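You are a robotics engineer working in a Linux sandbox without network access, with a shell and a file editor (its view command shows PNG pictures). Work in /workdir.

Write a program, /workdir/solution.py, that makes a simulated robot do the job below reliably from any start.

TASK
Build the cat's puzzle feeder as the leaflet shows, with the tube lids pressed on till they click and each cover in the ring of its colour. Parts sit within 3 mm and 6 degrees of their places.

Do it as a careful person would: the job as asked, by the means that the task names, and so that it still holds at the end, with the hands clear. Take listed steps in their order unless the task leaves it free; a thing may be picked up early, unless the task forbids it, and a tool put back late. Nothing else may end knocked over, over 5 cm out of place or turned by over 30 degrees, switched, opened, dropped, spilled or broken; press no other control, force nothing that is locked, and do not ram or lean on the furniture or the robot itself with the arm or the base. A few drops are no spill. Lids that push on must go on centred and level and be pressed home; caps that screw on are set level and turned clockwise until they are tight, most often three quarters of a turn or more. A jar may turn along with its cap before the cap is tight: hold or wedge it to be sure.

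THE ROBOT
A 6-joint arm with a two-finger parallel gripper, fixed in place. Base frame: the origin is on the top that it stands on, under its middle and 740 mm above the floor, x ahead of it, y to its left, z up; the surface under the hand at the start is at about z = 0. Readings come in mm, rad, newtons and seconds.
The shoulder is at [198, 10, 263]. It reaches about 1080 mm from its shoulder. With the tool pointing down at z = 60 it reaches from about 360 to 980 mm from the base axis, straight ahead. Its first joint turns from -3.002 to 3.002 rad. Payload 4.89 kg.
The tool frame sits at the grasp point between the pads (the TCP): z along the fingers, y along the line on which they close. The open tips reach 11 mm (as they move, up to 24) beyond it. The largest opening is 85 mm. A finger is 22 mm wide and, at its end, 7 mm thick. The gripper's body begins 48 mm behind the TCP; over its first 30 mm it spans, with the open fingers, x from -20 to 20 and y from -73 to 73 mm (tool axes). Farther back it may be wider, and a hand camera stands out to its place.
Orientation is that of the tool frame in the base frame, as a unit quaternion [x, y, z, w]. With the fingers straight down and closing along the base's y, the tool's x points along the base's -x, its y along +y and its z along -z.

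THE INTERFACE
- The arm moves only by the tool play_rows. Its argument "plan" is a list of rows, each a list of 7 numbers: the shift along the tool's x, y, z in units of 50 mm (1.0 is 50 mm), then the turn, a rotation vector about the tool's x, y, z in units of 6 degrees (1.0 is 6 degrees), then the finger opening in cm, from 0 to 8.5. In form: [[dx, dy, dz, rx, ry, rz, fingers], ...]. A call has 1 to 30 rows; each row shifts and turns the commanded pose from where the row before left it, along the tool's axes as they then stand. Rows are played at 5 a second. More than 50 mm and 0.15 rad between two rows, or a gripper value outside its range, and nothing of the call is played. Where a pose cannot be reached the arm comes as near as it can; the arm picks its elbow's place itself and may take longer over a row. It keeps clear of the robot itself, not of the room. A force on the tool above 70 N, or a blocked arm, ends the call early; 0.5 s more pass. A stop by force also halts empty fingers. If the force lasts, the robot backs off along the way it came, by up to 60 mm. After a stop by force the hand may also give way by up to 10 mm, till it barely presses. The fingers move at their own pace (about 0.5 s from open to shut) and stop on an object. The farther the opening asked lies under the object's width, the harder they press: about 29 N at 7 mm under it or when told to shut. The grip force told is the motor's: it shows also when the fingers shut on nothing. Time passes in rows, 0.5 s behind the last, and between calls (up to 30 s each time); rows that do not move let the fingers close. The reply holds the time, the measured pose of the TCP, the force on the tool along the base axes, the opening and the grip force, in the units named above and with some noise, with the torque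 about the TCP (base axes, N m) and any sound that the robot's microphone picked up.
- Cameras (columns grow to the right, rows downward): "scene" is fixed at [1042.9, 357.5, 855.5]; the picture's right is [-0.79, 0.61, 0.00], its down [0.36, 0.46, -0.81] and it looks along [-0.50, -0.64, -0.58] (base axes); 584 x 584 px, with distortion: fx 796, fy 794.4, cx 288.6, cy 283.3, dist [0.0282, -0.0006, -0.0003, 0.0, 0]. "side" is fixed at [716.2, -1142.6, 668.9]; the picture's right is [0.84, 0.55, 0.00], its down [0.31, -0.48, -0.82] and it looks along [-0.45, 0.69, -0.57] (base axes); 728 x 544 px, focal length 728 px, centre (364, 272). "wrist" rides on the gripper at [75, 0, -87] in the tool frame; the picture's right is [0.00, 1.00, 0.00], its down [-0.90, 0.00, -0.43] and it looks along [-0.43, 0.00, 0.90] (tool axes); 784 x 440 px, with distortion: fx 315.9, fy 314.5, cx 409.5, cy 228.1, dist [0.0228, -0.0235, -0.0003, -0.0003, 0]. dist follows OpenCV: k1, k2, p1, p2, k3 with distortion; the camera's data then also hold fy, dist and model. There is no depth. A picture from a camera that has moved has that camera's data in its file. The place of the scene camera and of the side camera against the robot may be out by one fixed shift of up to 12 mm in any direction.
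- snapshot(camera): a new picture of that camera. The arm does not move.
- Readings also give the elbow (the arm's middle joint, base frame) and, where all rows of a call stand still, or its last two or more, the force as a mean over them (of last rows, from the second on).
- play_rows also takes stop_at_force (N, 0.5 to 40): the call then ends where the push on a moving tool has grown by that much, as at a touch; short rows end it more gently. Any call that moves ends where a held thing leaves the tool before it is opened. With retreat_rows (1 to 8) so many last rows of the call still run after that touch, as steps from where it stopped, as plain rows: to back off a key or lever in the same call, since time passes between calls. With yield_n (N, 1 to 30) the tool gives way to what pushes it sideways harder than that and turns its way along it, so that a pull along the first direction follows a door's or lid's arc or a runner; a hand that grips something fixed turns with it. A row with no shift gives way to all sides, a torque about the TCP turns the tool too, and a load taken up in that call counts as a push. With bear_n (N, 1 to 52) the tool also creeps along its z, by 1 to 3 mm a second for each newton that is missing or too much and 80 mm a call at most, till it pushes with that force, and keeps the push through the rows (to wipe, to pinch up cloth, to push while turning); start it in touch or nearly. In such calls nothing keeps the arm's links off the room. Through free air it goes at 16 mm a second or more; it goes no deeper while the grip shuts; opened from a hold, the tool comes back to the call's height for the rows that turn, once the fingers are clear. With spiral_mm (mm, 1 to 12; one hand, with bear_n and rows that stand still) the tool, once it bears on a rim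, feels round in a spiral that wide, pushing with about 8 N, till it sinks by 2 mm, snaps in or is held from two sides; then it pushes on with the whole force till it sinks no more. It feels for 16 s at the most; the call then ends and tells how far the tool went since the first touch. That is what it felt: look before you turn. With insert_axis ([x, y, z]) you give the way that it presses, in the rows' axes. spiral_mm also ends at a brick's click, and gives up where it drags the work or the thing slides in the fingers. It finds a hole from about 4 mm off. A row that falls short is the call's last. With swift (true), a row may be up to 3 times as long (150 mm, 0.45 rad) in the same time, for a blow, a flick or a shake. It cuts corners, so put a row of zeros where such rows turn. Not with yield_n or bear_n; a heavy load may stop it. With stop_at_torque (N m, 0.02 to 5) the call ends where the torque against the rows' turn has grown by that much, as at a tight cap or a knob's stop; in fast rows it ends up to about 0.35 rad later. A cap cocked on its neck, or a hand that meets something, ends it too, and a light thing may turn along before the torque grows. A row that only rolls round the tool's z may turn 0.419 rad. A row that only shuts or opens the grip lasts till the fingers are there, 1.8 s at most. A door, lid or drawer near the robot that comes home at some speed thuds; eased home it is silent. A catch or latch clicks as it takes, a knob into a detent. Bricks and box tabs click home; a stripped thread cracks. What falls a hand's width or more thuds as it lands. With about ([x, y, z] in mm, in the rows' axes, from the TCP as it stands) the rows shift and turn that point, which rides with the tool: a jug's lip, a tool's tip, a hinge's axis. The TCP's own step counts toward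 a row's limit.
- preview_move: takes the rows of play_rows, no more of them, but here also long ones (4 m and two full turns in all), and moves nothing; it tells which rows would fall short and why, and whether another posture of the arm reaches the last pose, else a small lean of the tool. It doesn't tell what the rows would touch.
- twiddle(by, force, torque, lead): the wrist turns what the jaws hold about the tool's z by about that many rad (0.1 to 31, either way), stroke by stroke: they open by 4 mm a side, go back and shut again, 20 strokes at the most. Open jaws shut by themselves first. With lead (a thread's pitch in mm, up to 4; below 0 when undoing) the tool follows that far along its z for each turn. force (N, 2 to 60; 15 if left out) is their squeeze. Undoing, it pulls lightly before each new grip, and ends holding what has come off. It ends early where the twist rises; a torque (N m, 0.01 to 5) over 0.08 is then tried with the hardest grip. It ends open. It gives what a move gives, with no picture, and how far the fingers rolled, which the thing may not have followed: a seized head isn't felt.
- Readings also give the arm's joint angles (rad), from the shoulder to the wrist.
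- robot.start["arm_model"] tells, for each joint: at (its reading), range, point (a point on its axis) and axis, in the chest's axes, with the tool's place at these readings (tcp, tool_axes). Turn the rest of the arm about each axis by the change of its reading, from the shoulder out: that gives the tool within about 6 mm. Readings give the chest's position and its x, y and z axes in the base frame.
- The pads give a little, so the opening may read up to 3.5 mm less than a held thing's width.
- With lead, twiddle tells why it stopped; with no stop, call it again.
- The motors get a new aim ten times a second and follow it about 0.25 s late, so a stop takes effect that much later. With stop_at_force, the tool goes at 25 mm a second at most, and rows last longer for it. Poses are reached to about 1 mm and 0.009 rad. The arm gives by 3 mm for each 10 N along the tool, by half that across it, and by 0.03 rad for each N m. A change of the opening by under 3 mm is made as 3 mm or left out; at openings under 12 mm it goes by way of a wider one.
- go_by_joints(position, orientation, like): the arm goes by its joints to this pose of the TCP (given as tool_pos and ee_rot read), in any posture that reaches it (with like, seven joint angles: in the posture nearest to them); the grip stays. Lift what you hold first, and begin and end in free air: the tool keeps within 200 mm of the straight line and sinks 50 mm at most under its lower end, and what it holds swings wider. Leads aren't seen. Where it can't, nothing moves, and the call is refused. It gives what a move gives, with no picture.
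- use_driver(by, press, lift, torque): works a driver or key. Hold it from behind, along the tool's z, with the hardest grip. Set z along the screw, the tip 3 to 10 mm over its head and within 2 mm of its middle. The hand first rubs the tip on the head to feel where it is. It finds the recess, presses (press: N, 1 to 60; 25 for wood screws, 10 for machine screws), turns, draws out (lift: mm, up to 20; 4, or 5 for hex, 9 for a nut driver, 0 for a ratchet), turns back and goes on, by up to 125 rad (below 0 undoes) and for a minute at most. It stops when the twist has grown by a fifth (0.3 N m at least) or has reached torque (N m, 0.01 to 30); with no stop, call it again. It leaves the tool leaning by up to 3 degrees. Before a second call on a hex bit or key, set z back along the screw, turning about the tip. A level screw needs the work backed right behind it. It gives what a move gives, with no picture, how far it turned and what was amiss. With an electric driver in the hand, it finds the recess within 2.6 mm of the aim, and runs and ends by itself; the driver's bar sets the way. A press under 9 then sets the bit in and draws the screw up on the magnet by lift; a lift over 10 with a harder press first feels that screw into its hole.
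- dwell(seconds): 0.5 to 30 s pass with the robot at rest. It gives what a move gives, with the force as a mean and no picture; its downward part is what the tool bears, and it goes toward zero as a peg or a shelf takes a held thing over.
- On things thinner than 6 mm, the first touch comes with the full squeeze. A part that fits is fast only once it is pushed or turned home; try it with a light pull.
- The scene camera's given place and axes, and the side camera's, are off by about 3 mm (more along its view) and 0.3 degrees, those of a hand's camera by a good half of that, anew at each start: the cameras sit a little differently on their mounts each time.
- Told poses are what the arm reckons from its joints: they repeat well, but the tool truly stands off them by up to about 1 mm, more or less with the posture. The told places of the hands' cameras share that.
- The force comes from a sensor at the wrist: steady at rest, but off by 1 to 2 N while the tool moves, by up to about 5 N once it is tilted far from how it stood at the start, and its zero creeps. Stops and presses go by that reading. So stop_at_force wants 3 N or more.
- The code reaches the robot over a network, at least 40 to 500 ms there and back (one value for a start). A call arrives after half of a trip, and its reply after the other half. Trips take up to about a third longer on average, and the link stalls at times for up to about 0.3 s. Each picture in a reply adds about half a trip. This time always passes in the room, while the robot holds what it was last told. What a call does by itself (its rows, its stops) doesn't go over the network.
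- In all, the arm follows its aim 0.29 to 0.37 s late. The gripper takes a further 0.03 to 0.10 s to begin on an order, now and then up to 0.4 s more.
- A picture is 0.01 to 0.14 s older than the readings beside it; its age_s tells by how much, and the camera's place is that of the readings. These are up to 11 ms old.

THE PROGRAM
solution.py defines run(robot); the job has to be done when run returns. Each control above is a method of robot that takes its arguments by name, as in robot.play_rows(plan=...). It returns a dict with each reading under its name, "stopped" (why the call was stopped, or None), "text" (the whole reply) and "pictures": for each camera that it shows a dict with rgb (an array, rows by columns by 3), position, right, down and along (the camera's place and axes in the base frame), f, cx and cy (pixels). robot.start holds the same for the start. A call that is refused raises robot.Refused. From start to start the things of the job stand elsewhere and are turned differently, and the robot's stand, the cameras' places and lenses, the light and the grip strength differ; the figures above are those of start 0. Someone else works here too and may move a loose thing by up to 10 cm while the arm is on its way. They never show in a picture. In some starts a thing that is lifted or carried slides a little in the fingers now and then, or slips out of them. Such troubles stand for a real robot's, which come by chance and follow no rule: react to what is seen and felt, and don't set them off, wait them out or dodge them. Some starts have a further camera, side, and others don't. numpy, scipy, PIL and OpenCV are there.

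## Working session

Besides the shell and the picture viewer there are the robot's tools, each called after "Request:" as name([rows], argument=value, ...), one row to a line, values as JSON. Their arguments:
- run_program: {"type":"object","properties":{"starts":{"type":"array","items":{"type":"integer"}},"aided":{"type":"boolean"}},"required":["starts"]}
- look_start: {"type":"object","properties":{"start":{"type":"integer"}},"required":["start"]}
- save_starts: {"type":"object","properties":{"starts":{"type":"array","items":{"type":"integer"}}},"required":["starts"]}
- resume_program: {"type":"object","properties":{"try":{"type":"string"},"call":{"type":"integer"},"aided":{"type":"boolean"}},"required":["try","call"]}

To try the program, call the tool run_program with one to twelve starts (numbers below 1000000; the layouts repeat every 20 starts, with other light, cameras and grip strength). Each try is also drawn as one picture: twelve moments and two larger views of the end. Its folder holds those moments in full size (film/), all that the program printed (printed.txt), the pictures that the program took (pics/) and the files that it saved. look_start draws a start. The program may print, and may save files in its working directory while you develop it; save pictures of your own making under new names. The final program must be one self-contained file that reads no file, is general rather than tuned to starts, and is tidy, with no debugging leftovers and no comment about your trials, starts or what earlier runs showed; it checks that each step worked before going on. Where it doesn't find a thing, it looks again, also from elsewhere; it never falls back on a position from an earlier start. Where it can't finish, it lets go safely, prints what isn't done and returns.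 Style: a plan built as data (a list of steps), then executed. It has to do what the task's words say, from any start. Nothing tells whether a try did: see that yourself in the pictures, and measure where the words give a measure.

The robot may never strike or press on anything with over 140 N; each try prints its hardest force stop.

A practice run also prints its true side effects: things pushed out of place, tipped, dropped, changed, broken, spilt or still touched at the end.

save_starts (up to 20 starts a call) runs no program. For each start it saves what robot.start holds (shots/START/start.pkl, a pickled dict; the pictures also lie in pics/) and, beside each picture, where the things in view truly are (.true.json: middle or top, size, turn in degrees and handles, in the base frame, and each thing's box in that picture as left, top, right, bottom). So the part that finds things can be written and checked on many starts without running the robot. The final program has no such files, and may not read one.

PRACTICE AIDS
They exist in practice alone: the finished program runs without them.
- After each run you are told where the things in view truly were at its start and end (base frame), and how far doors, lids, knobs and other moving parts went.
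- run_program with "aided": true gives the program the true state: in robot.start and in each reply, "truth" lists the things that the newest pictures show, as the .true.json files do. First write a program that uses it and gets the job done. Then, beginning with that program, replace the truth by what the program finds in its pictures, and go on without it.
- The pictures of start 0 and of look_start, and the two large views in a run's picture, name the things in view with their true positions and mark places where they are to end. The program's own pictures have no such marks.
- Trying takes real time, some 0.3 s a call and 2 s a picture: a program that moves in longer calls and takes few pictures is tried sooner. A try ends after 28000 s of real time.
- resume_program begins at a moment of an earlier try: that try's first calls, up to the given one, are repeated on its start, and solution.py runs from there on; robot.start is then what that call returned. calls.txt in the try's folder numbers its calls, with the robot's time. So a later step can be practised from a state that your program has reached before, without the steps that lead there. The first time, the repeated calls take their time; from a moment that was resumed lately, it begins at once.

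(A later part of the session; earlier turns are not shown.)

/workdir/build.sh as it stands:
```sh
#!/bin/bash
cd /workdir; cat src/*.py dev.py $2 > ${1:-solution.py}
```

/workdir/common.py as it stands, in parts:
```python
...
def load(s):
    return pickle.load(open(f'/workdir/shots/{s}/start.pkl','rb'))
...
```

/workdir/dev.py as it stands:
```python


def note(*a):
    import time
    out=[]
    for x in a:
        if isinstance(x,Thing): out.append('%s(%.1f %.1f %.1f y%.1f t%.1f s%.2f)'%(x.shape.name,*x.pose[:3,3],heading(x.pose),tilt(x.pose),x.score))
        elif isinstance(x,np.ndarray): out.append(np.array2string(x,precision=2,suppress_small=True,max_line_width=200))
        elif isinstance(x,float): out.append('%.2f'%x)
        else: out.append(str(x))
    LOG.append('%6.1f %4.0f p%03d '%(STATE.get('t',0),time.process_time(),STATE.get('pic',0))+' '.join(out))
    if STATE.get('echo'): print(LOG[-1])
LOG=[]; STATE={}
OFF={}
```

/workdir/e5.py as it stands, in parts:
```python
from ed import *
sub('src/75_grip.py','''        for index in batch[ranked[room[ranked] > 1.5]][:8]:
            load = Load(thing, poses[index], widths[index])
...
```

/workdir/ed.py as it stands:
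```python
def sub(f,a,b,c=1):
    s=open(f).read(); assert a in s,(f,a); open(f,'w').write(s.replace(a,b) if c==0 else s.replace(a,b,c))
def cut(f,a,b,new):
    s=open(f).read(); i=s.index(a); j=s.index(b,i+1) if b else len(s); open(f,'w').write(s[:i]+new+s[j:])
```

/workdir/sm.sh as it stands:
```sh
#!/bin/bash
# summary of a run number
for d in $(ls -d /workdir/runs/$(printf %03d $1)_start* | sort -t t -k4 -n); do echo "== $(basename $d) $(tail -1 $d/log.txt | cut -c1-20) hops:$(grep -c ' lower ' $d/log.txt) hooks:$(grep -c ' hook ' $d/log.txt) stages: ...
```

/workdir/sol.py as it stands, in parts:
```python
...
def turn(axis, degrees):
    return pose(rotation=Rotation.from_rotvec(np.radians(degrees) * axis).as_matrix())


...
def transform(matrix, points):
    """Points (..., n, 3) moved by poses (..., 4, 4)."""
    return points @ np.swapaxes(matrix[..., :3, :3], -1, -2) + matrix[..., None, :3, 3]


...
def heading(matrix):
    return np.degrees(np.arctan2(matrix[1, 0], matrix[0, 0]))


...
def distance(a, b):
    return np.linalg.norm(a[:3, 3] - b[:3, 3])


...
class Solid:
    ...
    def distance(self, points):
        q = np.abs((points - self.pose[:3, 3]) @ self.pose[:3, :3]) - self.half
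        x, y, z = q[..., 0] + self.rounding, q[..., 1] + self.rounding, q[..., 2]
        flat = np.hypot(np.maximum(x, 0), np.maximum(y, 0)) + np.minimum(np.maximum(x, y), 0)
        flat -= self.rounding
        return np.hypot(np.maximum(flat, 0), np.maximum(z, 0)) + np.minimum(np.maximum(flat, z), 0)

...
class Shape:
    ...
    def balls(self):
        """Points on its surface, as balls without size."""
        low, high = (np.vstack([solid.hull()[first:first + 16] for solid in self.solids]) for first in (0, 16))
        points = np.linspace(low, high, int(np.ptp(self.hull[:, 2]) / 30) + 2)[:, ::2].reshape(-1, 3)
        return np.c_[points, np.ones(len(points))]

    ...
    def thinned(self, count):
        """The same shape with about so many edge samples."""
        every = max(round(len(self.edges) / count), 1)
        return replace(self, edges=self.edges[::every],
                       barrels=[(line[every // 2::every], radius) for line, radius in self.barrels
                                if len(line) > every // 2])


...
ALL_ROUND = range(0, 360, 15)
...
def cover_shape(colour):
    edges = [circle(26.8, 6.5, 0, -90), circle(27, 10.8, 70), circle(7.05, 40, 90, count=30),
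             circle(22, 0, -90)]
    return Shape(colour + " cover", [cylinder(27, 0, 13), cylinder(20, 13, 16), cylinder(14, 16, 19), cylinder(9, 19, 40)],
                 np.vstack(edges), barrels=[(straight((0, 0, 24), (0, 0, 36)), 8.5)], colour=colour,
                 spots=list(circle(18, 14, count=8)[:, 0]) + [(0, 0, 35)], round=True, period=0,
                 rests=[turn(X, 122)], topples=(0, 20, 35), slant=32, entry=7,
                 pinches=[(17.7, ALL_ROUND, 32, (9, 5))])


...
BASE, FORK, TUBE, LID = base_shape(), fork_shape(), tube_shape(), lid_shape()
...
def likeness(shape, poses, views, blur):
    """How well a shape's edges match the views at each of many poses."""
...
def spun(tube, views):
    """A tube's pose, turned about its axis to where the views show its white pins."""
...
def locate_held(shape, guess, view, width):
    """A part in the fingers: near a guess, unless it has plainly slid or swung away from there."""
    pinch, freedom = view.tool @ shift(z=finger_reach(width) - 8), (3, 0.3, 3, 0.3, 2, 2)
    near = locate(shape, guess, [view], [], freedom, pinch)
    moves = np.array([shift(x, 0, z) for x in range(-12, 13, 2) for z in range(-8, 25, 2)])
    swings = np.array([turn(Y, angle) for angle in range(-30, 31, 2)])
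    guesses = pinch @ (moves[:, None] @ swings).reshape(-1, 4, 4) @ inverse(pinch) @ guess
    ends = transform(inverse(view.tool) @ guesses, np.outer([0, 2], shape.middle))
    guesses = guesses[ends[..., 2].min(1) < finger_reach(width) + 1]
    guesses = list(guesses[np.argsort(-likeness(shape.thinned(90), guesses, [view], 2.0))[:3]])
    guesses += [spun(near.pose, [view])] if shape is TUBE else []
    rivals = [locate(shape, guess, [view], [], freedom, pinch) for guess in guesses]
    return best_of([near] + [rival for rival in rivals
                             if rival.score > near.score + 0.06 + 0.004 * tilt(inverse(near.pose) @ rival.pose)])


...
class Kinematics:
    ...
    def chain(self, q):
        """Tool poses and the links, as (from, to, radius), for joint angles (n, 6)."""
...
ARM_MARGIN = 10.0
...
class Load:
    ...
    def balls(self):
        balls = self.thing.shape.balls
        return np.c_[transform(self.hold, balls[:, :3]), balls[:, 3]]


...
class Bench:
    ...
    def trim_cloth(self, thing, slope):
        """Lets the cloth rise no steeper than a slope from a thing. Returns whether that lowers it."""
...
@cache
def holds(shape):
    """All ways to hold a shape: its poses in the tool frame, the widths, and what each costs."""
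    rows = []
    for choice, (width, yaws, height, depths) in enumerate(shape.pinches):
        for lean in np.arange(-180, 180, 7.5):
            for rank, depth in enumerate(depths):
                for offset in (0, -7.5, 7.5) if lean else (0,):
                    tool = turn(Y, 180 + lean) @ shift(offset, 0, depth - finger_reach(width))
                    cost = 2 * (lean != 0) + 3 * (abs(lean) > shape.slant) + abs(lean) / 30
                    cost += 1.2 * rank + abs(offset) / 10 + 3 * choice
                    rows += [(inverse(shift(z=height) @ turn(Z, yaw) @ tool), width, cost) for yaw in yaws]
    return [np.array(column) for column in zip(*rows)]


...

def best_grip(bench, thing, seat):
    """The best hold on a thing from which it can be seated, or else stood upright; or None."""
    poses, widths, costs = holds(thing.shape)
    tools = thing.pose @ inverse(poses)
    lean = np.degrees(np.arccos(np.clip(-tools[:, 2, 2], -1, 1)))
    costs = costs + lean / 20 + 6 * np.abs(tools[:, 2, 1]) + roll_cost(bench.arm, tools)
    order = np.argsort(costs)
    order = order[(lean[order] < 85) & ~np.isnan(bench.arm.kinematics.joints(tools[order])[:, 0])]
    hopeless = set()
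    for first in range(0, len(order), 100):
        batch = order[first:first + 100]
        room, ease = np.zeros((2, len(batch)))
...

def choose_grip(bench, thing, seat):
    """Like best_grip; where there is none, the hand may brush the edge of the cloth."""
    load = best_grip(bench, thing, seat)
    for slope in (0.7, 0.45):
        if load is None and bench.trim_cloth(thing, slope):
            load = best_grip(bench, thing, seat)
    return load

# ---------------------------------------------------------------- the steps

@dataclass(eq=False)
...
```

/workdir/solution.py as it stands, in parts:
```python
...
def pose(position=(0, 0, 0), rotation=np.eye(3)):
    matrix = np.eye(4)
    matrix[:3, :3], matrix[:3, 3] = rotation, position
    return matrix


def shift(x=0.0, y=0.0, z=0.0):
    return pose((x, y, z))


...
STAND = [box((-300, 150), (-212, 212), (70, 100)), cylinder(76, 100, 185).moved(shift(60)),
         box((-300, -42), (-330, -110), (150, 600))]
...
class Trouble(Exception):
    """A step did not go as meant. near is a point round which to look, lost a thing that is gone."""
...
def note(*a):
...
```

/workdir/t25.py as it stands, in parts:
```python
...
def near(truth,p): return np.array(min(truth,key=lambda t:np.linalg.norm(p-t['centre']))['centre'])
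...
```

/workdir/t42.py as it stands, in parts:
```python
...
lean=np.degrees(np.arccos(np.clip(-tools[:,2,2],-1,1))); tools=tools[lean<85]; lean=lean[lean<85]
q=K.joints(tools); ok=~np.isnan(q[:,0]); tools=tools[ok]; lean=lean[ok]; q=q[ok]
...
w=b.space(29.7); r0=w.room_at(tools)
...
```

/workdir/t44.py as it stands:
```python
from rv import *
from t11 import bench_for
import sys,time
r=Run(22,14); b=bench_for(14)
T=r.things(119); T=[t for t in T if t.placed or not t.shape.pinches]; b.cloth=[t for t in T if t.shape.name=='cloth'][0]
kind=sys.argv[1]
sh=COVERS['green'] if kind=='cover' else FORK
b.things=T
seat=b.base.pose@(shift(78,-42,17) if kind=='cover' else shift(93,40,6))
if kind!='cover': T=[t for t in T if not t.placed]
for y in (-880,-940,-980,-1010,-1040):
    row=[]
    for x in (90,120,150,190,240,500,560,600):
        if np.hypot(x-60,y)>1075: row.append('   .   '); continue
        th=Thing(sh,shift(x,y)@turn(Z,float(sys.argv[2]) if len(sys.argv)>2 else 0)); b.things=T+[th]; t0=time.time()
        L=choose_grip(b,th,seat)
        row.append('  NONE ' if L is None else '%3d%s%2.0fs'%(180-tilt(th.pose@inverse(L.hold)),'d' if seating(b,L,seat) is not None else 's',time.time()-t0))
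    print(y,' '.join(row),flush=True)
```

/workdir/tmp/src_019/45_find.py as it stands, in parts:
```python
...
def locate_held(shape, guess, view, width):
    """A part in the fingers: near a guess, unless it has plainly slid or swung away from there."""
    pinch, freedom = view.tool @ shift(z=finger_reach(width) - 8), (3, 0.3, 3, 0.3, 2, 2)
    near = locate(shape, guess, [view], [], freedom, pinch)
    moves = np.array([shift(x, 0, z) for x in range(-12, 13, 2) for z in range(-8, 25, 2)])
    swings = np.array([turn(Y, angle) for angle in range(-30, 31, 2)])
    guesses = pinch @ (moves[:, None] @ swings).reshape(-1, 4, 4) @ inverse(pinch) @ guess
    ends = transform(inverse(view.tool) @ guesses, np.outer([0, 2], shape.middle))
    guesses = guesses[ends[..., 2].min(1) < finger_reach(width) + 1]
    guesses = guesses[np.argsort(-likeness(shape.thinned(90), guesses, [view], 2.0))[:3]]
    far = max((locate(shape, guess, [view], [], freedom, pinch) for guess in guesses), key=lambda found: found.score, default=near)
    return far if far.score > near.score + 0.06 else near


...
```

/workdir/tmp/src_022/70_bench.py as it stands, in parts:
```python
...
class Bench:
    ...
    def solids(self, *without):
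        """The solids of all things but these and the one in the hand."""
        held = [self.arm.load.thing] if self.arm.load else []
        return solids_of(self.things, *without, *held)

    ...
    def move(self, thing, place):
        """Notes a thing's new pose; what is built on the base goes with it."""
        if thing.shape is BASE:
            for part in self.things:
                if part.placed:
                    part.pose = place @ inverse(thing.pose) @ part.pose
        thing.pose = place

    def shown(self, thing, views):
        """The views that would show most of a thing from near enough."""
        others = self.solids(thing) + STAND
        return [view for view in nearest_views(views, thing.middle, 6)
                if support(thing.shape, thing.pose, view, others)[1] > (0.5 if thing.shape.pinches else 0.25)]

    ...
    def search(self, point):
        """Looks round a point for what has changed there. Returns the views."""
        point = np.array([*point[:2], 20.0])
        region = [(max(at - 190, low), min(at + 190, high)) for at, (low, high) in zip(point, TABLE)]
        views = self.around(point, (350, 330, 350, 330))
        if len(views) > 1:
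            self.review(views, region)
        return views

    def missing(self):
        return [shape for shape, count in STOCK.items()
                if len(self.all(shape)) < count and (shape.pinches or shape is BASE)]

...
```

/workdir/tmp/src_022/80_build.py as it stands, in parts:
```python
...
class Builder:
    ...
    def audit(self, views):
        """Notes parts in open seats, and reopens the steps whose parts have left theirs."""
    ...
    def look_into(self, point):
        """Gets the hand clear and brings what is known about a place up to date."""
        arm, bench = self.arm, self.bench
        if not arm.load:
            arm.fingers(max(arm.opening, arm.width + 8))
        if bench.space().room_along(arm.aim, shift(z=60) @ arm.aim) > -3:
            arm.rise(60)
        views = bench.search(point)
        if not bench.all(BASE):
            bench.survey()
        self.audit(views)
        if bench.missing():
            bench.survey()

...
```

```bash
cd /workdir; export OMP_NUM_THREADS=1 OPENBLAS_NUM_THREADS=1; cat >> t42.py <<'E'
print()
for L in sorted(set(lean.round())):
    i=np.flatnonzero(lean.round()==L); i=i[np.argmax(r0[i])]
    tl,links=K.chain(q[i:i+1]); out=[]
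    for t in T:
        for k,s in enumerate(t.solids):
            g=(s.distance(transform(tl[0],w.balls[:,:3]))-w.balls[:,3]); 
            if g.min()<2: out.append((t.shape.name,k,'hand',float(round(g.min(),1))))
            for j,(a,c,rad) in enumerate(links[1:]):
                g=s.distance(np.linspace(a[0],c[0],12))-rad-ARM_MARGIN
                if g.min()<2: out.append((t.shape.name,k,'link',j+1,float(round(g.min(),1))))
    print(L,round(r0[i],1),round(heading(tools[i])),q[i].round(2),out)
E
python3 t42.py | tail -10; python3 - <<'E'
import pickle
m=pickle.load(open('/workdir/runs/022_start14/model.pkl','rb'))['arm_model']; print(m['range'])
E
```

```text
22.0 -34.2 75 [-1.59  1.47  0.28  2.14  1.66  0.22] [('leaflet', 0, 'link', 2, -11.8), ('leaflet', 0, 'link', 3, -2.2), ('leaflet', 0, 'link', 4, -34.2)]
30.0 -16.6 -120 [-1.55  1.49  0.29  2.24  1.83 -2.66] [('leaflet', 0, 'link', 4, -16.6)]
37.0 -21.4 -120 [-1.54  1.46  0.42  2.46  1.9  -2.68] [('leaflet', 0, 'link', 4, -21.4)]
45.0 -0.1 45 [-1.47  1.6   0.21  2.37  2.15  0.71] [('green cover', 1, 'hand', -0.1)]
52.0 -23.9 135 [-1.8   1.45  0.62  2.67  0.83 -0.77] [('leaflet', 0, 'link', 2, -12.7), ('leaflet', 0, 'link', 3, -23.8), ('leaflet', 0, 'link', 4, -16.0), ('leaflet', 0, 'link', 5, -20.1), ('leaflet', 2, 'link', 2, -18.2), ('green cover', 0, 'hand', 1.7), ('green cover', 1, 'hand', -1.3)]
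60.0 -43.5 -120 [-1.49  1.55  0.52  3.02  2.08 -2.81] [('leaflet', 0, 'link', 2, -19.2), ('leaflet', 0, 'link', 4, -43.5), ('leaflet', 1, 'link', 2, -7.5), ('leaflet', 1, 'link', 4, -16.0)]
67.0 -50.7 60 [-1.48  1.68  0.38  3.16  2.13  0.26] [('board', 0, 'hand', -3.7), ('board', 0, 'link', 4, -29.6), ('board', 0, 'link', 5, -43.0), ('leaflet', 0, 'link', 2, -37.0), ('leaflet', 0, 'link', 3, -4.6), ('leaflet', 0, 'link', 4, -50.7), ('leaflet', 1, 'link', 2, -22.6), ('leaflet', 1, 'link', 4, -23.6), ('green cover', 0, 'hand', -1.3), ('green cover', 1, 'hand', -3.4), ('green cover', 2, 'hand', 0.9)]
75.0 -62.5 120 [-1.79  1.66  0.51  3.39  0.86 -0.23] [('leaflet', 0, 'link', 2, -15.0), ('leaflet', 0, 'link', 3, -70.1), ('leaflet', 0, 'link', 5, -12.1), ('leaflet', 0, 'link', 6, -12.9), ('leaflet', 1, 'link', 2, -29.4), ('leaflet', 1, 'link', 4, -46.4), ('leaflet', 1, 'link', 5, -32.8), ('leaflet', 1, 'link', 6, 1.9), ('leaflet', 2, 'link', 2, -55.0), ('leaflet', 2, 'link', 3, -1.6), ('leaflet', 2, 'link', 4, -7.9), ('green cover', 2, 'hand', 1.7)]
82.0 -92.6 120 [-1.79  1.79  0.29  3.48  0.83 -0.12] [('leaflet', 0, 'link', 1, -24.7), ('leaflet', 0, 'link', 3, -67.7), ('leaflet', 0, 'link', 6, -2.6), ('leaflet', 1, 'link', 2, -34.6), ('leaflet', 1, 'link', 4, -20.4), ('leaflet', 1, 'link', 5, -18.8), ('leaflet', 1, 'link', 6, -20.9), ('leaflet', 2, 'link', 2, -51.5), ('leaflet', 2, 'link', 3, -16.7)]
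[[-2.96706, 2.96706], [-1.65806, 1.95477], [0.0, 0.0], [0.03491, 2.86234], [-1.15192, 4.76475], [-2.96706, 2.96706], [-3.05433, 3.05433]]
```

```bash
cd /workdir; export OMP_NUM_THREADS=1 OPENBLAS_NUM_THREADS=1; cp -r src tmp/src_023; python3 - <<'E'
from ed import *
sub('src/20_shapes.py',"pinches=[(17.7, ALL_ROUND, 32, (9, 5))])","pinches=[(17.7, ALL_ROUND, 32, (9, 5)), (17.7, ALL_ROUND, 35, (5,))])")
sub('src/45_find.py',"    guesses += [spun(near.pose, [view])] if shape is TUBE else []\n","")
sub('src/45_find.py',"guesses = list(guesses[np.argsort(-likeness(shape.thinned(90), guesses, [view], 2.0))[:3]])","guesses = guesses[np.argsort(-likeness(shape.thinned(90), guesses, [view], 2.0))[:3]]")
sub('src/75_grip.py','''def holds(shape):
    """All ways to hold a shape: its poses in the tool frame, the widths, and what each costs."""
    rows = []
    for choice, (width, yaws, height, depths) in enumerate(shape.pinches):
        for lean in np.arange(-180, 180, 7.5):''','''def holds(shape, first_lean):
    """Ways to hold a shape: its poses in the tool frame, the widths, and what each costs."""
    rows = []
    for choice, (width, yaws, height, depths) in enumerate(shape.pinches):
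        for lean in first_lean + np.arange(-180, 180, 7.5):''')
sub('src/75_grip.py','''def best_grip(bench, thing, seat):
    """The best hold on a thing from which it can be seated, or else stood upright; or None."""
    poses, widths, costs = holds(thing.shape)
''','''def best_grip(bench, thing, seat, first_lean=0.0, first_yaw=0.0):
    """The best hold on a thing from which it can be seated, or else stood upright; or None."""
    poses, widths, costs = holds(thing.shape, first_lean)
    poses = poses @ turn(Z, first_yaw * thing.shape.round)
''')
cut('src/75_grip.py','def choose_grip',None,'''def choose_grip(bench, thing, seat):
    """Like best_grip. Where there is none, the hand may brush the cloth, and holds in between are tried."""
    load = best_grip(bench, thing, seat)
    for slope in (0.7, 0.45):
        if load is None and bench.trim_cloth(thing, slope):
            load = best_grip(bench, thing, seat)
    for first_lean, first_yaw in ((3.75, 7.5), (1.9, -3.75), (-1.9, 3.75)):
        load = load or best_grip(bench, thing, seat, first_lean, first_yaw)
    return load
''')
E
./build.sh sol.py; python3 t44.py cover > tmp/o1 & python3 t44.py fork 0 > tmp/o2; wait; cat tmp/o1 tmp/o2
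```

```text
-880  29d 0s  22d 0s  15d 0s   7d 0s   0d 0s  15d 0s  22d 0s  30d 0s
-940  30d 0s  29d 0s  15d 0s  15d 0s  14d 0s  30d 0s  45s 0s    .   
-980   NONE   41s 0s  30d 0s  22d 0s  22d 0s  50s 0s    .       .   
-1010   NONE    NONE   43s 0s  37s 0s  30d 0s    .       .       .   
-1040   NONE    NONE    NONE    NONE    NONE     .       .       .   
-880   0d 0s   0d 0s   0d 0s   0d 0s   0d 0s  22d 0s  30d 0s  37s 0s
-940   7d 0s   7d 0s   7d 0s  15d 0s  15d 0s  37s 0s  52s 0s    .   
-980  15d 0s  15d 0s  15d 0s  22d 0s  22d 0s   NONE     .       .   
-1010   NONE    NONE    NONE   22d 0s  30d 0s    .       .       .   
-1040   NONE    NONE    NONE    NONE   37s 0s    .       .       .   
```

```bash
cd /workdir; ./build.sh solution.py devrun.py; python3 -c "import ast;ast.parse(open('solution.py').read())"
```

```text
(no output)
```

Request:
run_program(starts=[14,100,101,102,103,104,105,107], aided=true)

```text
start 14: the program ran to its end; ended at 813 s after 409 calls; force stops 0; side effects: none; picture: runs/023_start14/film.png
truly, at the start (base frame, mm): puzzle feeder base middle [329.0, -564.0, 12.0], turned 89.0 degrees; bamboo fork middle [153.0, -936.0, 58.0], turned -73.0 degrees; bamboo fork middle [305.0, -865.0, 64.0], turned 90.0 degrees; bamboo fork middle [305.0, -805.0, 64.0], turned 90.0 degrees; bamboo fork middle [89.0, -849.0, 58.0], turned 155.0 degrees; treat tube middle [560.0, -398.0, 39.0], turned 55.0 degrees; treat tube middle [312.0, -258.0, 45.0], turned 111.0 degrees; treat tube middle [281.0, -176.0, 45.0], turned 111.0 degrees; blue well cover middle [492.0, -675.0, 20.0], turned 28.0 degrees; red well cover middle [389.0, -750.0, 26.0], turned 90.0 degrees; green well cover middle [148.0, -1008.0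, 20.0], turned 165.0 degrees; tube lid middle [473.0, -298.0, 15.0], turned -122.0 degrees; tube lid middle [433.0, -224.0, 19.0], turned -84.0 degrees; tube lid middle [154.0, -280.0, 7.0], turned 24.0 degrees; feeder tube board middle [348.0, -245.0, 6.0], turned 111.0 degrees; teal t-shirt middle [293.0, 29.0, 34.0], its own corners (two of the hem, then the upper outer ends) [[293.0, 98.0, 2.0], [293.0, 41.0, 1.0], [199.0, 0.0, 1.0], [375.0, 88.0, 5.0]], the middle of its top edge [288.0, -62.0, 2.0], 21% lying open
truly, at the end (base frame, mm): puzzle feeder base middle [329.0, -564.0, 12.0], turned 89.0 degrees; bamboo fork middle [289.0, -471.0, 64.0], turned 89.0 degrees; bamboo fork middle [289.0, -595.0, 64.0], turned 90.0 degrees; bamboo fork middle [288.0, -657.0, 64.0], turned 89.0 degrees; bamboo fork middle [289.0, -533.0, 64.0], turned 89.0 degrees; treat tube middle [288.0, -625.0, 93.0], turned 90.0 degrees; treat tube middle [289.0, -563.0, 93.0], turned 90.0 degrees; treat tube middle [289.0, -501.0, 93.0], turned 90.0 degrees; blue well cover middle [371.0, -642.0, 37.0], turned 12.0 degrees; red well cover middle [371.0, -564.0, 37.0], turned 75.0 degrees; green well cover middle [371.0, -486.0, 37.0], turned 75.0 degrees; tube lid middle [289.0, -501.0, 128.0], turned -103.0 degrees; tube lid middle [289.0, -563.0, 128.0], turned -40.0 degrees; tube lid middle [288.0, -625.0, 128.0], turned 159.0 degrees; feeder tube board middle [348.0, -245.0, 6.0], turned 111.0 degrees

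start 100: the program ran to its end; ended at 742 s after 383 calls; force stops 0; side effects: none; picture: runs/023_start100/film.png
truly, at the start (base frame, mm): puzzle feeder base middle [348.0, -506.0, 12.0], turned 90.0 degrees; bamboo fork middle [214.0, -865.0, 58.0], turned -177.0 degrees; bamboo fork middle [305.0, -815.0, 64.0], turned 90.0 degrees; bamboo fork middle [305.0, -755.0, 64.0], turned 90.0 degrees; bamboo fork middle [476.0, -652.0, 58.0], turned -85.0 degrees; treat tube middle [308.0, -292.0, 45.0], turned 90.0 degrees; treat tube middle [308.0, -204.0, 45.0], turned 90.0 degrees; treat tube middle [308.0, -116.0, 45.0], turned 90.0 degrees; blue well cover middle [203.0, -622.0, 20.0], turned -134.0 degrees; red well cover middle [389.0, -700.0, 26.0], turned 90.0 degrees; green well cover middle [118.0, -774.0, 20.0], turned -55.0 degrees; tube lid middle [527.0, -248.0, 7.0], turned 96.0 degrees; tube lid middle [433.0, -183.0, 19.0], turned -166.0 degrees; tube lid middle [410.0, -66.0, 15.0], turned -100.0 degrees; puzzle feeder leaflet middle [43.0, -506.0, 133.0], turned 91.0 degrees
truly, at the end (base frame, mm): puzzle feeder base middle [348.0, -506.0, 12.0], turned 90.0 degrees; bamboo fork middle [307.0, -413.0, 64.0], turned -90.0 degrees; bamboo fork middle [308.0, -475.0, 64.0], turned 91.0 degrees; bamboo fork middle [308.0, -599.0, 64.0], turned 90.0 degrees; bamboo fork middle [308.0, -538.0, 64.0], turned -90.0 degrees; treat tube middle [308.0, -568.0, 93.0], turned 90.0 degrees; treat tube middle [308.0, -507.0, 93.0], turned 91.0 degrees; treat tube middle [308.0, -444.0, 93.0], turned 90.0 degrees; blue well cover middle [390.0, -583.0, 37.0], turned -118.0 degrees; red well cover middle [390.0, -505.0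, 37.0], turned 76.0 degrees; green well cover middle [389.0, -428.0, 37.0], turned -25.0 degrees; tube lid middle [308.0, -568.0, 128.0], turned 126.0 degrees; tube lid middle [308.0, -507.0, 128.0], turned -136.0 degrees; tube lid middle [308.0, -444.0, 128.0], turned -101.0 degrees

start 101: the program ran to its end; ended at 788 s after 418 calls; force stops 0; side effects: none; picture: runs/023_start101/film.png
truly, at the start (base frame, mm): puzzle feeder base middle [370.0, -553.0, 12.0], turned 85.0 degrees; bamboo fork middle [209.0, -854.0, 58.0], turned -11.0 degrees; bamboo fork middle [305.0, -865.0, 64.0], turned 90.0 degrees; bamboo fork middle [305.0, -805.0, 64.0], turned 90.0 degrees; bamboo fork middle [580.0, -830.0, 58.0], turned 172.0 degrees; treat tube middle [543.0, -235.0, 39.0], turned -84.0 degrees; treat tube middle [307.0, -265.0, 45.0], turned 90.0 degrees; treat tube middle [205.0, -228.0, 39.0], turned 64.0 degrees; blue well cover middle [389.0, -835.0, 26.0], turned 90.0 degrees; red well cover middle [389.0, -750.0, 26.0], turned 90.0 degrees; green well cover middle [596.0, -696.0, 20.0], turned 60.0 degrees; tube lid middle [383.0, -331.0, 19.0], turned -95.0 degrees; tube lid middle [440.0, -253.0, 17.0], turned -162.0 degrees; tube lid middle [182.0, -141.0, 7.0], turned 159.0 degrees; feeder tube board middle [345.0, -265.0, 6.0], turned 90.0 degrees; teal t-shirt middle [293.0, 29.0, 34.0], its own corners (two of the hem, then the upper outer ends) [[293.0, 98.0, 2.0], [293.0, 41.0, 1.0], [199.0, 0.0, 1.0], [375.0, 88.0, 5.0]], the middle of its top edge [288.0, -62.0, 2.0], 21% lying open
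truly, at the end (base frame, mm): puzzle feeder base middle [370.0, -553.0, 12.0], turned 85.0 degrees; bamboo fork middle [333.0, -519.0, 64.0], turned 85.0 degrees; bamboo fork middle [327.0, -580.0, 64.0], turned 85.0 degrees; bamboo fork middle [322.0, -642.0, 64.0], turned 85.0 degrees; bamboo fork middle [338.0, -457.0, 64.0], turned 86.0 degrees; treat tube middle [335.0, -487.0, 93.0], turned -95.0 degrees; treat tube middle [325.0, -610.0, 93.0], turned 86.0 degrees; treat tube middle [330.0, -549.0, 93.0], turned 85.0 degrees; blue well cover middle [405.0, -634.0, 37.0], turned 70.0 degrees; red well cover middle [412.0, -557.0, 37.0], turned 100.0 degrees; green well cover middle [418.0, -478.0, 37.0], turned 56.0 degrees; tube lid middle [325.0, -610.0, 128.0], turned 45.0 degrees; tube lid middle [330.0, -549.0, 128.0], turned -80.0 degrees; tube lid middle [335.0, -487.0, 128.0], turned -82.0 degrees; feeder tube board middle [345.0, -265.0, 6.0], turned 90.0 degrees
the lid is not where it was seen

start 102: the program ran to its end; ended at 923 s after 470 calls; force stops 0; side effects: none; picture: runs/023_start102/film.png
truly, at the start (base frame, mm): puzzle feeder base middle [321.0, -598.0, 12.0], turned 91.0 degrees; bamboo fork middle [134.0, -952.0, 58.0], turned 138.0 degrees; bamboo fork middle [305.0, -915.0, 64.0], turned 90.0 degrees; bamboo fork middle [305.0, -855.0, 64.0], turned 90.0 degrees; bamboo fork middle [224.0, -812.0, 58.0], turned -150.0 degrees; treat tube middle [317.0, -381.0, 45.0], turned 91.0 degrees; treat tube middle [316.0, -293.0, 45.0], turned 91.0 degrees; treat tube middle [246.0, -371.0, 39.0], turned 38.0 degrees; blue well cover middle [557.0, -596.0, 20.0], turned -119.0 degrees; red well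 cover middle [389.0, -800.0, 26.0], turned 90.0 degrees; green well cover middle [608.0, -783.0, 20.0], turned -68.0 degrees; tube lid middle [452.0, -374.0, 16.0], turned -16.0 degrees; tube lid middle [435.0, -296.0, 19.0], turned -20.0 degrees; tube lid middle [323.0, -156.0, 16.0], turned -156.0 degrees; feeder tube board middle [354.0, -292.0, 6.0], turned 91.0 degrees; teal t-shirt middle [293.0, -21.0, 34.0], its own corners (two of the hem, then the upper outer ends) [[293.0, 48.0, 2.0], [293.0, -9.0, 1.0], [199.0, -50.0, 1.0], [375.0, 38.0, 5.0]], the middle of its top edge [288.0, -112.0, 2.0], 21% lying open
truly, at the end (base frame, mm): puzzle feeder base middle [321.0, -598.0, 12.0], turned 91.0 degrees; bamboo fork middle [280.0, -506.0, 64.0], turned 90.0 degrees; bamboo fork middle [281.0, -568.0, 64.0], turned 91.0 degrees; bamboo fork middle [281.0, -630.0, 64.0], turned 91.0 degrees; bamboo fork middle [282.0, -692.0, 64.0], turned -89.0 degrees; treat tube middle [282.0, -660.0, 93.0], turned 91.0 degrees; treat tube middle [280.0, -537.0, 93.0], turned 91.0 degrees; treat tube middle [281.0, -599.0, 93.0], turned 90.0 degrees; blue well cover middle [364.0, -676.0, 37.0], turned -161.0 degrees; red well cover middle [363.0, -599.0, 37.0], turned 91.0 degrees; green well cover middle [363.0, -520.0, 37.0], turned -126.0 degrees; tube lid middle [282.0, -660.0, 128.0], turned -89.0 degrees; tube lid middle [281.0, -599.0, 128.0], turned 136.0 degrees; tube lid middle [280.0, -537.0, 128.0], turned -103.0 degrees; feeder tube board middle [354.0, -292.0, 6.0], turned 91.0 degrees
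the lid slipped out
the lid has slid in the fingers

start 103: the program ran to its end; ended at 752 s after 378 calls; force stops 0; side effects: none; picture: runs/023_start103/film.png
truly, at the start (base frame, mm): puzzle feeder base middle [336.0, -499.0, 12.0], turned 94.0 degrees; bamboo fork middle [245.0, -825.0, 58.0], turned 1.0 degrees; bamboo fork middle [305.0, -815.0, 64.0], turned 90.0 degrees; bamboo fork middle [305.0, -755.0, 64.0], turned 90.0 degrees; bamboo fork middle [489.0, -556.0, 58.0], turned 94.0 degrees; treat tube middle [307.0, -303.0, 45.0], turned 90.0 degrees; treat tube middle [307.0, -215.0, 45.0], turned 90.0 degrees; treat tube middle [353.0, -36.0, 39.0], turned 174.0 degrees; blue well cover middle [133.0, -831.0, 20.0], turned -14.0 degrees; red well cover middle [389.0, -700.0, 26.0], turned 90.0 degrees; green well cover middle [524.0, -755.0, 20.0], turned 74.0 degrees; tube lid middle [474.0, -441.0, 7.0], turned 157.0 degrees; tube lid middle [555.0, -278.0, 7.0], turned -50.0 degrees; tube lid middle [483.0, 22.0, 7.0], turned -101.0 degrees; puzzle feeder leaflet middle [35.0, -539.0, 133.0], turned 87.0 degrees; feeder fork board middle [345.0, -785.0, 6.0], turned 90.0 degrees
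truly, at the end (base frame, mm): puzzle feeder base middle [335.0, -499.0, 12.0], turned 94.0 degrees; bamboo fork middle [289.0, -409.0, 64.0], turned 94.0 degrees; bamboo fork middle [293.0, -471.0, 64.0], turned 94.0 degrees; bamboo fork middle [303.0, -595.0, 64.0], turned 94.0 degrees; bamboo fork middle [298.0, -533.0, 64.0], turned 95.0 degrees; treat tube middle [300.0, -564.0, 93.0], turned 95.0 degrees; treat tube middle [295.0, -501.0, 93.0], turned 94.0 degrees; treat tube middle [291.0, -440.0, 93.0], turned -86.0 degrees; blue well cover middle [383.0, -573.0, 37.0], turned 5.0 degrees; red well cover middle [377.0, -495.0, 37.0], turned 95.0 degrees; green well cover middle [372.0, -418.0, 37.0], turned 79.0 degrees; tube lid middle [300.0, -564.0, 128.0], turned -155.0 degrees; tube lid middle [295.0, -501.0, 128.0], turned -16.0 degrees; tube lid middle [291.0, -440.0, 128.0], turned -98.0 degrees; feeder tube board middle [345.0, -215.0, 6.0], turned 90.0 degrees

start 104: the program ran to its end; ended at 690 s after 362 calls; force stops 0; side effects: none; picture: runs/023_start104/film.png
truly, at the start (base frame, mm): puzzle feeder base middle [325.0, -552.0, 12.0], turned 93.0 degrees; bamboo fork middle [145.0, -826.0, 58.0], turned 147.0 degrees; bamboo fork middle [319.0, -862.0, 64.0], turned 90.0 degrees; bamboo fork middle [319.0, -802.0, 64.0], turned 90.0 degrees; bamboo fork middle [227.0, -728.0, 58.0], turned -138.0 degrees; treat tube middle [307.0, -353.0, 45.0], turned 90.0 degrees; treat tube middle [307.0, -265.0, 45.0], turned 90.0 degrees; treat tube middle [192.0, -332.0, 39.0], turned -121.0 degrees; blue well cover middle [222.0, -853.0, 20.0], turned 105.0 degrees; red well cover middle [403.0, -746.0, 26.0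], turned 90.0 degrees; green well cover middle [177.0, -990.0, 20.0], turned 109.0 degrees; tube lid middle [414.0, -224.0, 19.0], turned -60.0 degrees; tube lid middle [540.0, -268.0, 7.0], turned 57.0 degrees; tube lid middle [296.0, -195.0, 19.0], turned 17.0 degrees; puzzle feeder leaflet middle [45.0, -562.0, 133.0], turned 90.0 degrees
truly, at the end (base frame, mm): puzzle feeder base middle [325.0, -552.0, 12.0], turned 93.0 degrees; bamboo fork middle [284.0, -523.0, 64.0], turned 93.0 degrees; bamboo fork middle [281.0, -461.0, 64.0], turned 93.0 degrees; bamboo fork middle [287.0, -585.0, 64.0], turned 93.0 degrees; bamboo fork middle [290.0, -647.0, 64.0], turned -88.0 degrees; treat tube middle [288.0, -616.0, 93.0], turned 93.0 degrees; treat tube middle [283.0, -492.0, 93.0], turned 93.0 degrees; treat tube middle [286.0, -553.0, 93.0], turned -87.0 degrees; blue well cover middle [371.0, -628.0, 37.0], turned 93.0 degrees; red well cover middle [367.0, -550.0, 37.0], turned 93.0 degrees; green well cover middle [365.0, -472.0, 37.0], turned 126.0 degrees; tube lid middle [288.0, -616.0, 128.0], turned -13.0 degrees; tube lid middle [283.0, -492.0, 128.0], turned 85.0 degrees; tube lid middle [286.0, -553.0, 128.0], turned 64.0 degrees; feeder tube board middle [345.0, -265.0, 6.0], turned 90.0 degrees

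start 105: the program ran to its end; ended at 886 s after 442 calls; force stops 0; side effects: none; picture: runs/023_start105/film.png
truly, at the start (base frame, mm): puzzle feeder base middle [345.0, -450.0, 12.0], turned 90.0 degrees; bamboo fork middle [548.0, -511.0, 58.0], turned -133.0 degrees; bamboo fork middle [305.0, -765.0, 64.0], turned 90.0 degrees; bamboo fork middle [305.0, -705.0, 64.0], turned 90.0 degrees; bamboo fork middle [195.0, -405.0, 58.0], turned 103.0 degrees; treat tube middle [307.0, -253.0, 45.0], turned 90.0 degrees; treat tube middle [307.0, -165.0, 45.0], turned 90.0 degrees; treat tube middle [307.0, -77.0, 45.0], turned 90.0 degrees; blue well cover middle [489.0, -709.0, 20.0], turned 42.0 degrees; red well cover middle [389.0, -650.0, 26.0], turned 90.0 degrees; green well cover middle [206.0, -671.0, 20.0], turned -14.0 degrees; tube lid middle [538.0, -154.0, 7.0], turned 90.0 degrees; tube lid middle [527.0, -296.0, 7.0], turned 3.0 degrees; tube lid middle [250.0, -50.0, 15.0], turned 83.0 degrees; puzzle feeder leaflet middle [41.0, -488.0, 133.0], turned 85.0 degrees; feeder fork board middle [345.0, -735.0, 6.0], turned 90.0 degrees
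truly, at the end (base frame, mm): puzzle feeder base middle [345.0, -450.0, 12.0], turned 90.0 degrees; bamboo fork middle [305.0, -419.0, 64.0], turned -90.0 degrees; bamboo fork middle [305.0, -357.0, 64.0], turned 90.0 degrees; bamboo fork middle [305.0, -543.0, 64.0], turned 90.0 degrees; bamboo fork middle [305.0, -481.0, 64.0], turned 90.0 degrees; treat tube middle [305.0, -511.0, 93.0], turned 89.0 degrees; treat tube middle [305.0, -450.0, 93.0], turned 90.0 degrees; treat tube middle [305.0, -388.0, 93.0], turned 89.0 degrees; blue well cover middle [387.0, -528.0, 37.0], turned 44.0 degrees; red well cover middle [386.0, -450.0, 37.0], turned 61.0 degrees; green well cover middle [387.0, -372.0, 37.0], turned -44.0 degrees; tube lid middle [305.0, -450.0, 128.0], turned 115.0 degrees; tube lid middle [305.0, -511.0, 128.0], turned 45.0 degrees; tube lid middle [305.0, -388.0, 128.0], turned 104.0 degrees; feeder fork board middle [345.0, -735.0, 6.0], turned 90.0 degrees
the blue cover has slid in the fingers

start 107: the program ran to its end; ended at 848 s after 388 calls; force stops 0; side effects: none; picture: runs/023_start107/film.png
truly, at the start (base frame, mm): puzzle feeder base middle [334.0, -558.0, 12.0], turned 94.0 degrees; bamboo fork middle [182.0, -838.0, 58.0], turned 23.0 degrees; bamboo fork middle [305.0, -865.0, 64.0], turned 90.0 degrees; bamboo fork middle [305.0, -805.0, 64.0], turned 90.0 degrees; bamboo fork middle [213.0, -630.0, 58.0], turned 1.0 degrees; treat tube middle [479.0, -465.0, 39.0], turned 87.0 degrees; treat tube middle [307.0, -265.0, 45.0], turned 90.0 degrees; treat tube middle [190.0, -229.0, 39.0], turned -32.0 degrees; blue well cover middle [476.0, -791.0, 20.0], turned 49.0 degrees; red well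 cover middle [389.0, -750.0, 26.0], turned 90.0 degrees; green well cover middle [482.0, -626.0, 20.0], turned 43.0 degrees; tube lid middle [315.0, -369.0, 19.0], turned -132.0 degrees; tube lid middle [371.0, -218.0, 19.0], turned 173.0 degrees; tube lid middle [171.0, -69.0, 7.0], turned 41.0 degrees; feeder tube board middle [345.0, -265.0, 6.0], turned 90.0 degrees; teal t-shirt middle [293.0, 29.0, 34.0], its own corners (two of the hem, then the upper outer ends) [[293.0, 98.0, 2.0], [293.0, 41.0, 1.0], [199.0, 0.0, 1.0], [375.0, 88.0, 5.0]], the middle of its top edge [288.0, -62.0, 2.0], 21% lying open
truly, at the end (base frame, mm): puzzle feeder base middle [334.0, -558.0, 12.0], turned 94.0 degrees; bamboo fork middle [293.0, -530.0, 64.0], turned 94.0 degrees; bamboo fork middle [288.0, -468.0, 64.0], turned 94.0 degrees; bamboo fork middle [297.0, -591.0, 64.0], turned 94.0 degrees; bamboo fork middle [300.0, -653.0, 64.0], turned 94.0 degrees; treat tube middle [298.0, -622.0, 93.0], turned 94.0 degrees; treat tube middle [294.0, -561.0, 93.0], turned 94.0 degrees; treat tube middle [291.0, -499.0, 93.0], turned 94.0 degrees; blue well cover middle [381.0, -633.0, 37.0], turned 7.0 degrees; red well cover middle [376.0, -556.0, 37.0], turned 109.0 degrees; green well cover middle [371.0, -477.0, 37.0], turned 31.0 degrees; tube lid middle [298.0, -622.0, 128.0], turned -69.0 degrees; tube lid middle [294.0, -561.0, 128.0], turned -138.0 degrees; tube lid middle [291.0, -499.0, 128.0], turned 0.0 degrees; feeder tube board middle [345.0, -265.0, 6.0], turned 90.0 degrees
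```

```bash
cd /workdir; export OMP_NUM_THREADS=1; ./sm.sh 23; cat > chk.py <<'E'
import sys,glob,pickle,numpy as np,re
for d in sorted(glob.glob('/workdir/runs/%03d_start*'%int(sys.argv[1]))):
    calls=pickle.load(open(d+'/calls.pkl','rb'))
    snaps=[round(c[3]['time_s']) for c in calls if 'snap' in str(c[3].get('heard'))]
    F=max(np.linalg.norm(c[3]['ft_force']) for c in calls)
    L=open(d+'/log.txt').read().splitlines()
    print(d.split('/')[-1],'snaps',snaps,'maxF',round(F),'cpu',L[-1].split()[1])
E
python3 chk.py 23; python3 - <<'E'
import pickle
st=pickle.load(open('/workdir/runs/023_start105/state.pkl','rb'))
print(st[-1]['truth'][:3])
E
```

```text
== 023_start100  742.3   86 p113 END hops:10 hooks:3 stages:1
== 023_start101  787.5   95 p123 END hops:10 hooks:3 stages:2
 398.2   70 p066 TROUBLE the lid is not where it was seen
== 023_start102  922.6  104 p140 END hops:10 hooks:3 stages:4
 436.6   75 p070 in hand 0.77 SLID [ 0.39 -0.08  5.46] [ 0.02 -1.52 -0.06]
 465.7   76 p073 TROUBLE the lid slipped out
 702.6   90 p107 in hand 0.46 SLID [ 4.93 -0.14 -0.41] [  0.07 -12.68   0.24]
 704.5   90 p107 TROUBLE the lid has slid in the fingers
 704.5   90 p108 in hand 0.60 SLID [ 1.51 -0.1   5.19] [0.07 1.48 0.36]
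 708.8   91 p109 in hand 0.79 SLID [ 1.46 -0.05  5.56] [ 0.05 -0.34  0.41]
== 023_start103  752.2   87 p109 END hops:10 hooks:3 stages:0
== 023_start104  690.1   88 p108 END hops:10 hooks:3 stages:0
== 023_start105  885.7   91 p131 END hops:10 hooks:3 stages:3
 775.0   85 p116 in hand 0.56 SLID [12.3  -0.14 -7.83] [ 0.02  3.92 -0.32]
 778.1   85 p116 TROUBLE the blue cover has slid in the fingers
 778.1   85 p117 in hand 0.47 SLID [-0.06 -0.03  0.7 ] [-0.05 -0.01 -0.31]
 782.4   85 p118 in hand 0.49 SLID [-0.19 -0.06  0.93] [ 0.01  0.46 -0.28]
== 023_start107  848.3   90 p114 END hops:10 hooks:4 stages:1
== 023_start14  813.0   95 p117 END hops:10 hooks:3 stages:2
023_start100 snaps [436, 492, 579] maxF 36 cpu 86
023_start101 snaps [471, 551, 635] maxF 11 cpu 95
023_start102 snaps [558, 668, 764] maxF 13 cpu 104
023_start103 snaps [454, 513, 577] maxF 20 cpu 87
023_start104 snaps [433, 485, 538] maxF 11 cpu 88
023_start105 snaps [481, 541, 648] maxF 19 cpu 91
023_start107 snaps [488, 563, 668] maxF 17 cpu 90
023_start14 snaps [492, 549, 607] maxF 19 cpu 95
[{'name': 'puzzle feeder base', 'centre': [345.0, -450.0, 12.0], 'size': [250.0, 160.0, 24.0], 'yaw': 90.0, 'tilt': 0, 'foot_top_z': [0.0, 24.0]}, {'name': 'bamboo fork', 'centre': [305.0, -419.0, 64.0], 'size': [16.0, 30.0, 115.0], 'yaw': -90.0, 'tilt': 0, 'foot_top_z': [6.0, 121.0]}, {'name': 'bamboo fork', 'centre': [305.0, -357.0, 64.0], 'size': [16.0, 30.0, 115.0], 'yaw': 90.0, 'tilt': 0, 'foot_top_z': [6.0, 121.0]}]
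```

```bash
cd /workdir; export OMP_NUM_THREADS=1; python3 - <<'E'
from ed import *
sub('src/70_bench.py','''        others = self.solids(thing) + STAND
        if thing.shape.pinches and len(views) > 1:
''','''        if not views:
            raise Trouble(f"the {thing.shape.name} cannot be looked at")
        others = self.solids(thing) + STAND
        if thing.shape.pinches and len(views) > 1:
''')
sub('src/80_build.py','''        self.audit(views)
        if bench.missing():''','''        if len(views) > 1:
            self.audit(views)
        if bench.missing():''')
E
cat devrun.py > tmp/inj.py; cat >> tmp/inj.py <<'E'

MAXT=14
_ins=Builder.insert
WRONG={'fork 3':(55,-60,12),'tube 2':(-20,85,-8),'lid 2':(10,62,0),'red cover':(14,-9,3),'tube 3':(5,7,-3)}
def _insert(self,step):
    if step.name in WRONG:
        x,y,a=WRONG.pop(step.name); b=self.bench.base
        self.bench.move(b,shift(x,y)@b.pose@turn(Z,a)); note('INJECT',step.name,x,y,a)
    return _ins(self,step)
Builder.insert=_insert
E
./build.sh solution.py tmp/inj.py
```

```text
(no output)
```

Request:
run_program(starts=[108,109], aided=true)

```text
start 108: the program ran to its end; ended at 1675 s after 755 calls; force stops 0; side effects: none; picture: runs/024_start108/film.png
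truly, at the start (base frame, mm): puzzle feeder base middle [341.0, -513.0, 12.0], turned 90.0 degrees; bamboo fork middle [118.0, -883.0, 58.0], turned 146.0 degrees; bamboo fork middle [305.0, -815.0, 64.0], turned 90.0 degrees; bamboo fork middle [305.0, -755.0, 64.0], turned 90.0 degrees; bamboo fork middle [193.0, -719.0, 58.0], turned -49.0 degrees; treat tube middle [342.0, -281.0, 45.0], turned 95.0 degrees; treat tube middle [335.0, -193.0, 45.0], turned 95.0 degrees; treat tube middle [327.0, -105.0, 45.0], turned 95.0 degrees; blue well cover middle [282.0, -992.0, 20.0], turned -173.0 degrees; red well cover middle [389.0, -700.0, 26.0], turned 90.0 degrees; green well cover middle [389.0, -870.0, 26.0], turned 90.0 degrees; tube lid middle [484.0, -320.0, 13.0], turned 155.0 degrees; tube lid middle [495.0, -426.0, 7.0], turned -80.0 degrees; tube lid middle [470.0, 7.0, 7.0], turned 66.0 degrees; puzzle feeder leaflet middle [28.0, -502.0, 133.0], turned 93.0 degrees; feeder tube board middle [373.0, -190.0, 6.0], turned 95.0 degrees
truly, at the end (base frame, mm): puzzle feeder base middle [341.0, -513.0, 12.0], turned 90.0 degrees; bamboo fork middle [300.0, -420.0, 64.0], turned 91.0 degrees; bamboo fork middle [302.0, -545.0, 64.0], turned 90.0 degrees; bamboo fork middle [302.0, -606.0, 64.0], turned 90.0 degrees; bamboo fork middle [301.0, -483.0, 64.0], turned 90.0 degrees; treat tube middle [302.0, -575.0, 93.0], turned 91.0 degrees; treat tube middle [302.0, -514.0, 93.0], turned -89.0 degrees; treat tube middle [301.0, -451.0, 93.0], turned 91.0 degrees; blue well cover middle [282.0, -992.0, 20.0], turned -173.0 degrees; red well cover middle [540.0, -579.0, 20.0], turned 105.0 degrees; green well cover middle [382.0, -435.0, 37.0], turned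 -30.0 degrees; tube lid middle [302.0, -514.0, 128.0], turned -71.0 degrees; tube lid middle [302.0, -575.0, 128.0], turned -41.0 degrees; tube lid middle [301.0, -451.0, 128.0], turned 82.0 degrees; feeder fork board middle [342.0, -785.0, 6.0], turned 90.0 degrees; puzzle feeder leaflet middle [28.0, -502.0, 133.0], turned 93.0 degrees
the fork slipped out
the fingers did not shut on the fork
the fork slipped out
the base has moved
the base has moved
tube 3 does not go in
the tube slipped out
no grip on the tube
the tube is not where it was seen
the tube has moved
the base has moved
lid 1 is not in its seat
no grip on the lid
the fingers did not shut on the tube
ABORT

start 109: the program ran to its end; ended at 1377 s after 618 calls; force stops 0; side effects: none; picture: runs/024_start109/film.png
truly, at the start (base frame, mm): puzzle feeder base middle [322.0, -454.0, 12.0], turned 86.0 degrees; bamboo fork middle [518.0, -856.0, 58.0], turned -135.0 degrees; bamboo fork middle [305.0, -765.0, 64.0], turned 90.0 degrees; bamboo fork middle [305.0, -705.0, 64.0], turned 90.0 degrees; bamboo fork middle [492.0, -595.0, 58.0], turned -46.0 degrees; treat tube middle [545.0, -297.0, 39.0], turned -68.0 degrees; treat tube middle [312.0, -145.0, 45.0], turned 85.0 degrees; treat tube middle [236.0, -165.0, 39.0], turned -10.0 degrees; blue well cover middle [331.0, -937.0, 20.0], turned 92.0 degrees; red well cover middle [389.0, -650.0, 26.0], turned 90.0 degrees; green well cover middle [176.0, -654.0, 20.0], turned -178.0 degrees; tube lid middle [332.0, -257.0, 19.0], turned -155.0 degrees; tube lid middle [409.0, -212.0, 19.0], turned -108.0 degrees; tube lid middle [377.0, -11.0, 15.0], turned 133.0 degrees; puzzle feeder leaflet middle [23.0, -446.0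, 133.0], turned 91.0 degrees; feeder fork board middle [345.0, -735.0, 6.0], turned 90.0 degrees
truly, at the end (base frame, mm): puzzle feeder base middle [322.0, -454.0, 12.0], turned 86.0 degrees; bamboo fork middle [289.0, -358.0, 64.0], turned -94.0 degrees; bamboo fork middle [284.0, -420.0, 64.0], turned -94.0 degrees; bamboo fork middle [275.0, -544.0, 64.0], turned 86.0 degrees; bamboo fork middle [280.0, -482.0, 64.0], turned -94.0 degrees; treat tube middle [277.0, -513.0, 93.0], turned -95.0 degrees; treat tube middle [282.0, -451.0, 93.0], turned 85.0 degrees; treat tube middle [286.0, -389.0, 93.0], turned 86.0 degrees; blue well cover middle [331.0, -937.0, 20.0], turned 92.0 degrees; red well cover middle [389.0, -650.0, 26.0], turned 90.0 degrees; green well cover middle [176.0, -654.0, 20.0], turned -178.0 degrees; tube lid middle [277.0, -513.0, 128.0], turned -100.0 degrees; tube lid middle [286.0, -389.0, 128.0], turned -68.0 degrees; tube lid middle [294.0, -250.0, 19.0], turned 165.0 degrees; feeder tube board middle [350.0, -149.0, 6.0], turned 85.0 degrees; puzzle feeder leaflet middle [23.0, -446.0, 133.0], turned 91.0 degrees
the fork slipped out
the fork slipped out
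the base has moved
the tube slipped out
the lid slipped out
lid 3 is not in its seat
lid 2 is not in its seat
the fingers did not shut on the tube
the tube is not where it was seen
no tube within reach
no tube within reach
the lid is not where it was seen
the fingers did not shut on the lid
the fingers did not shut on the lid
ABORT
```

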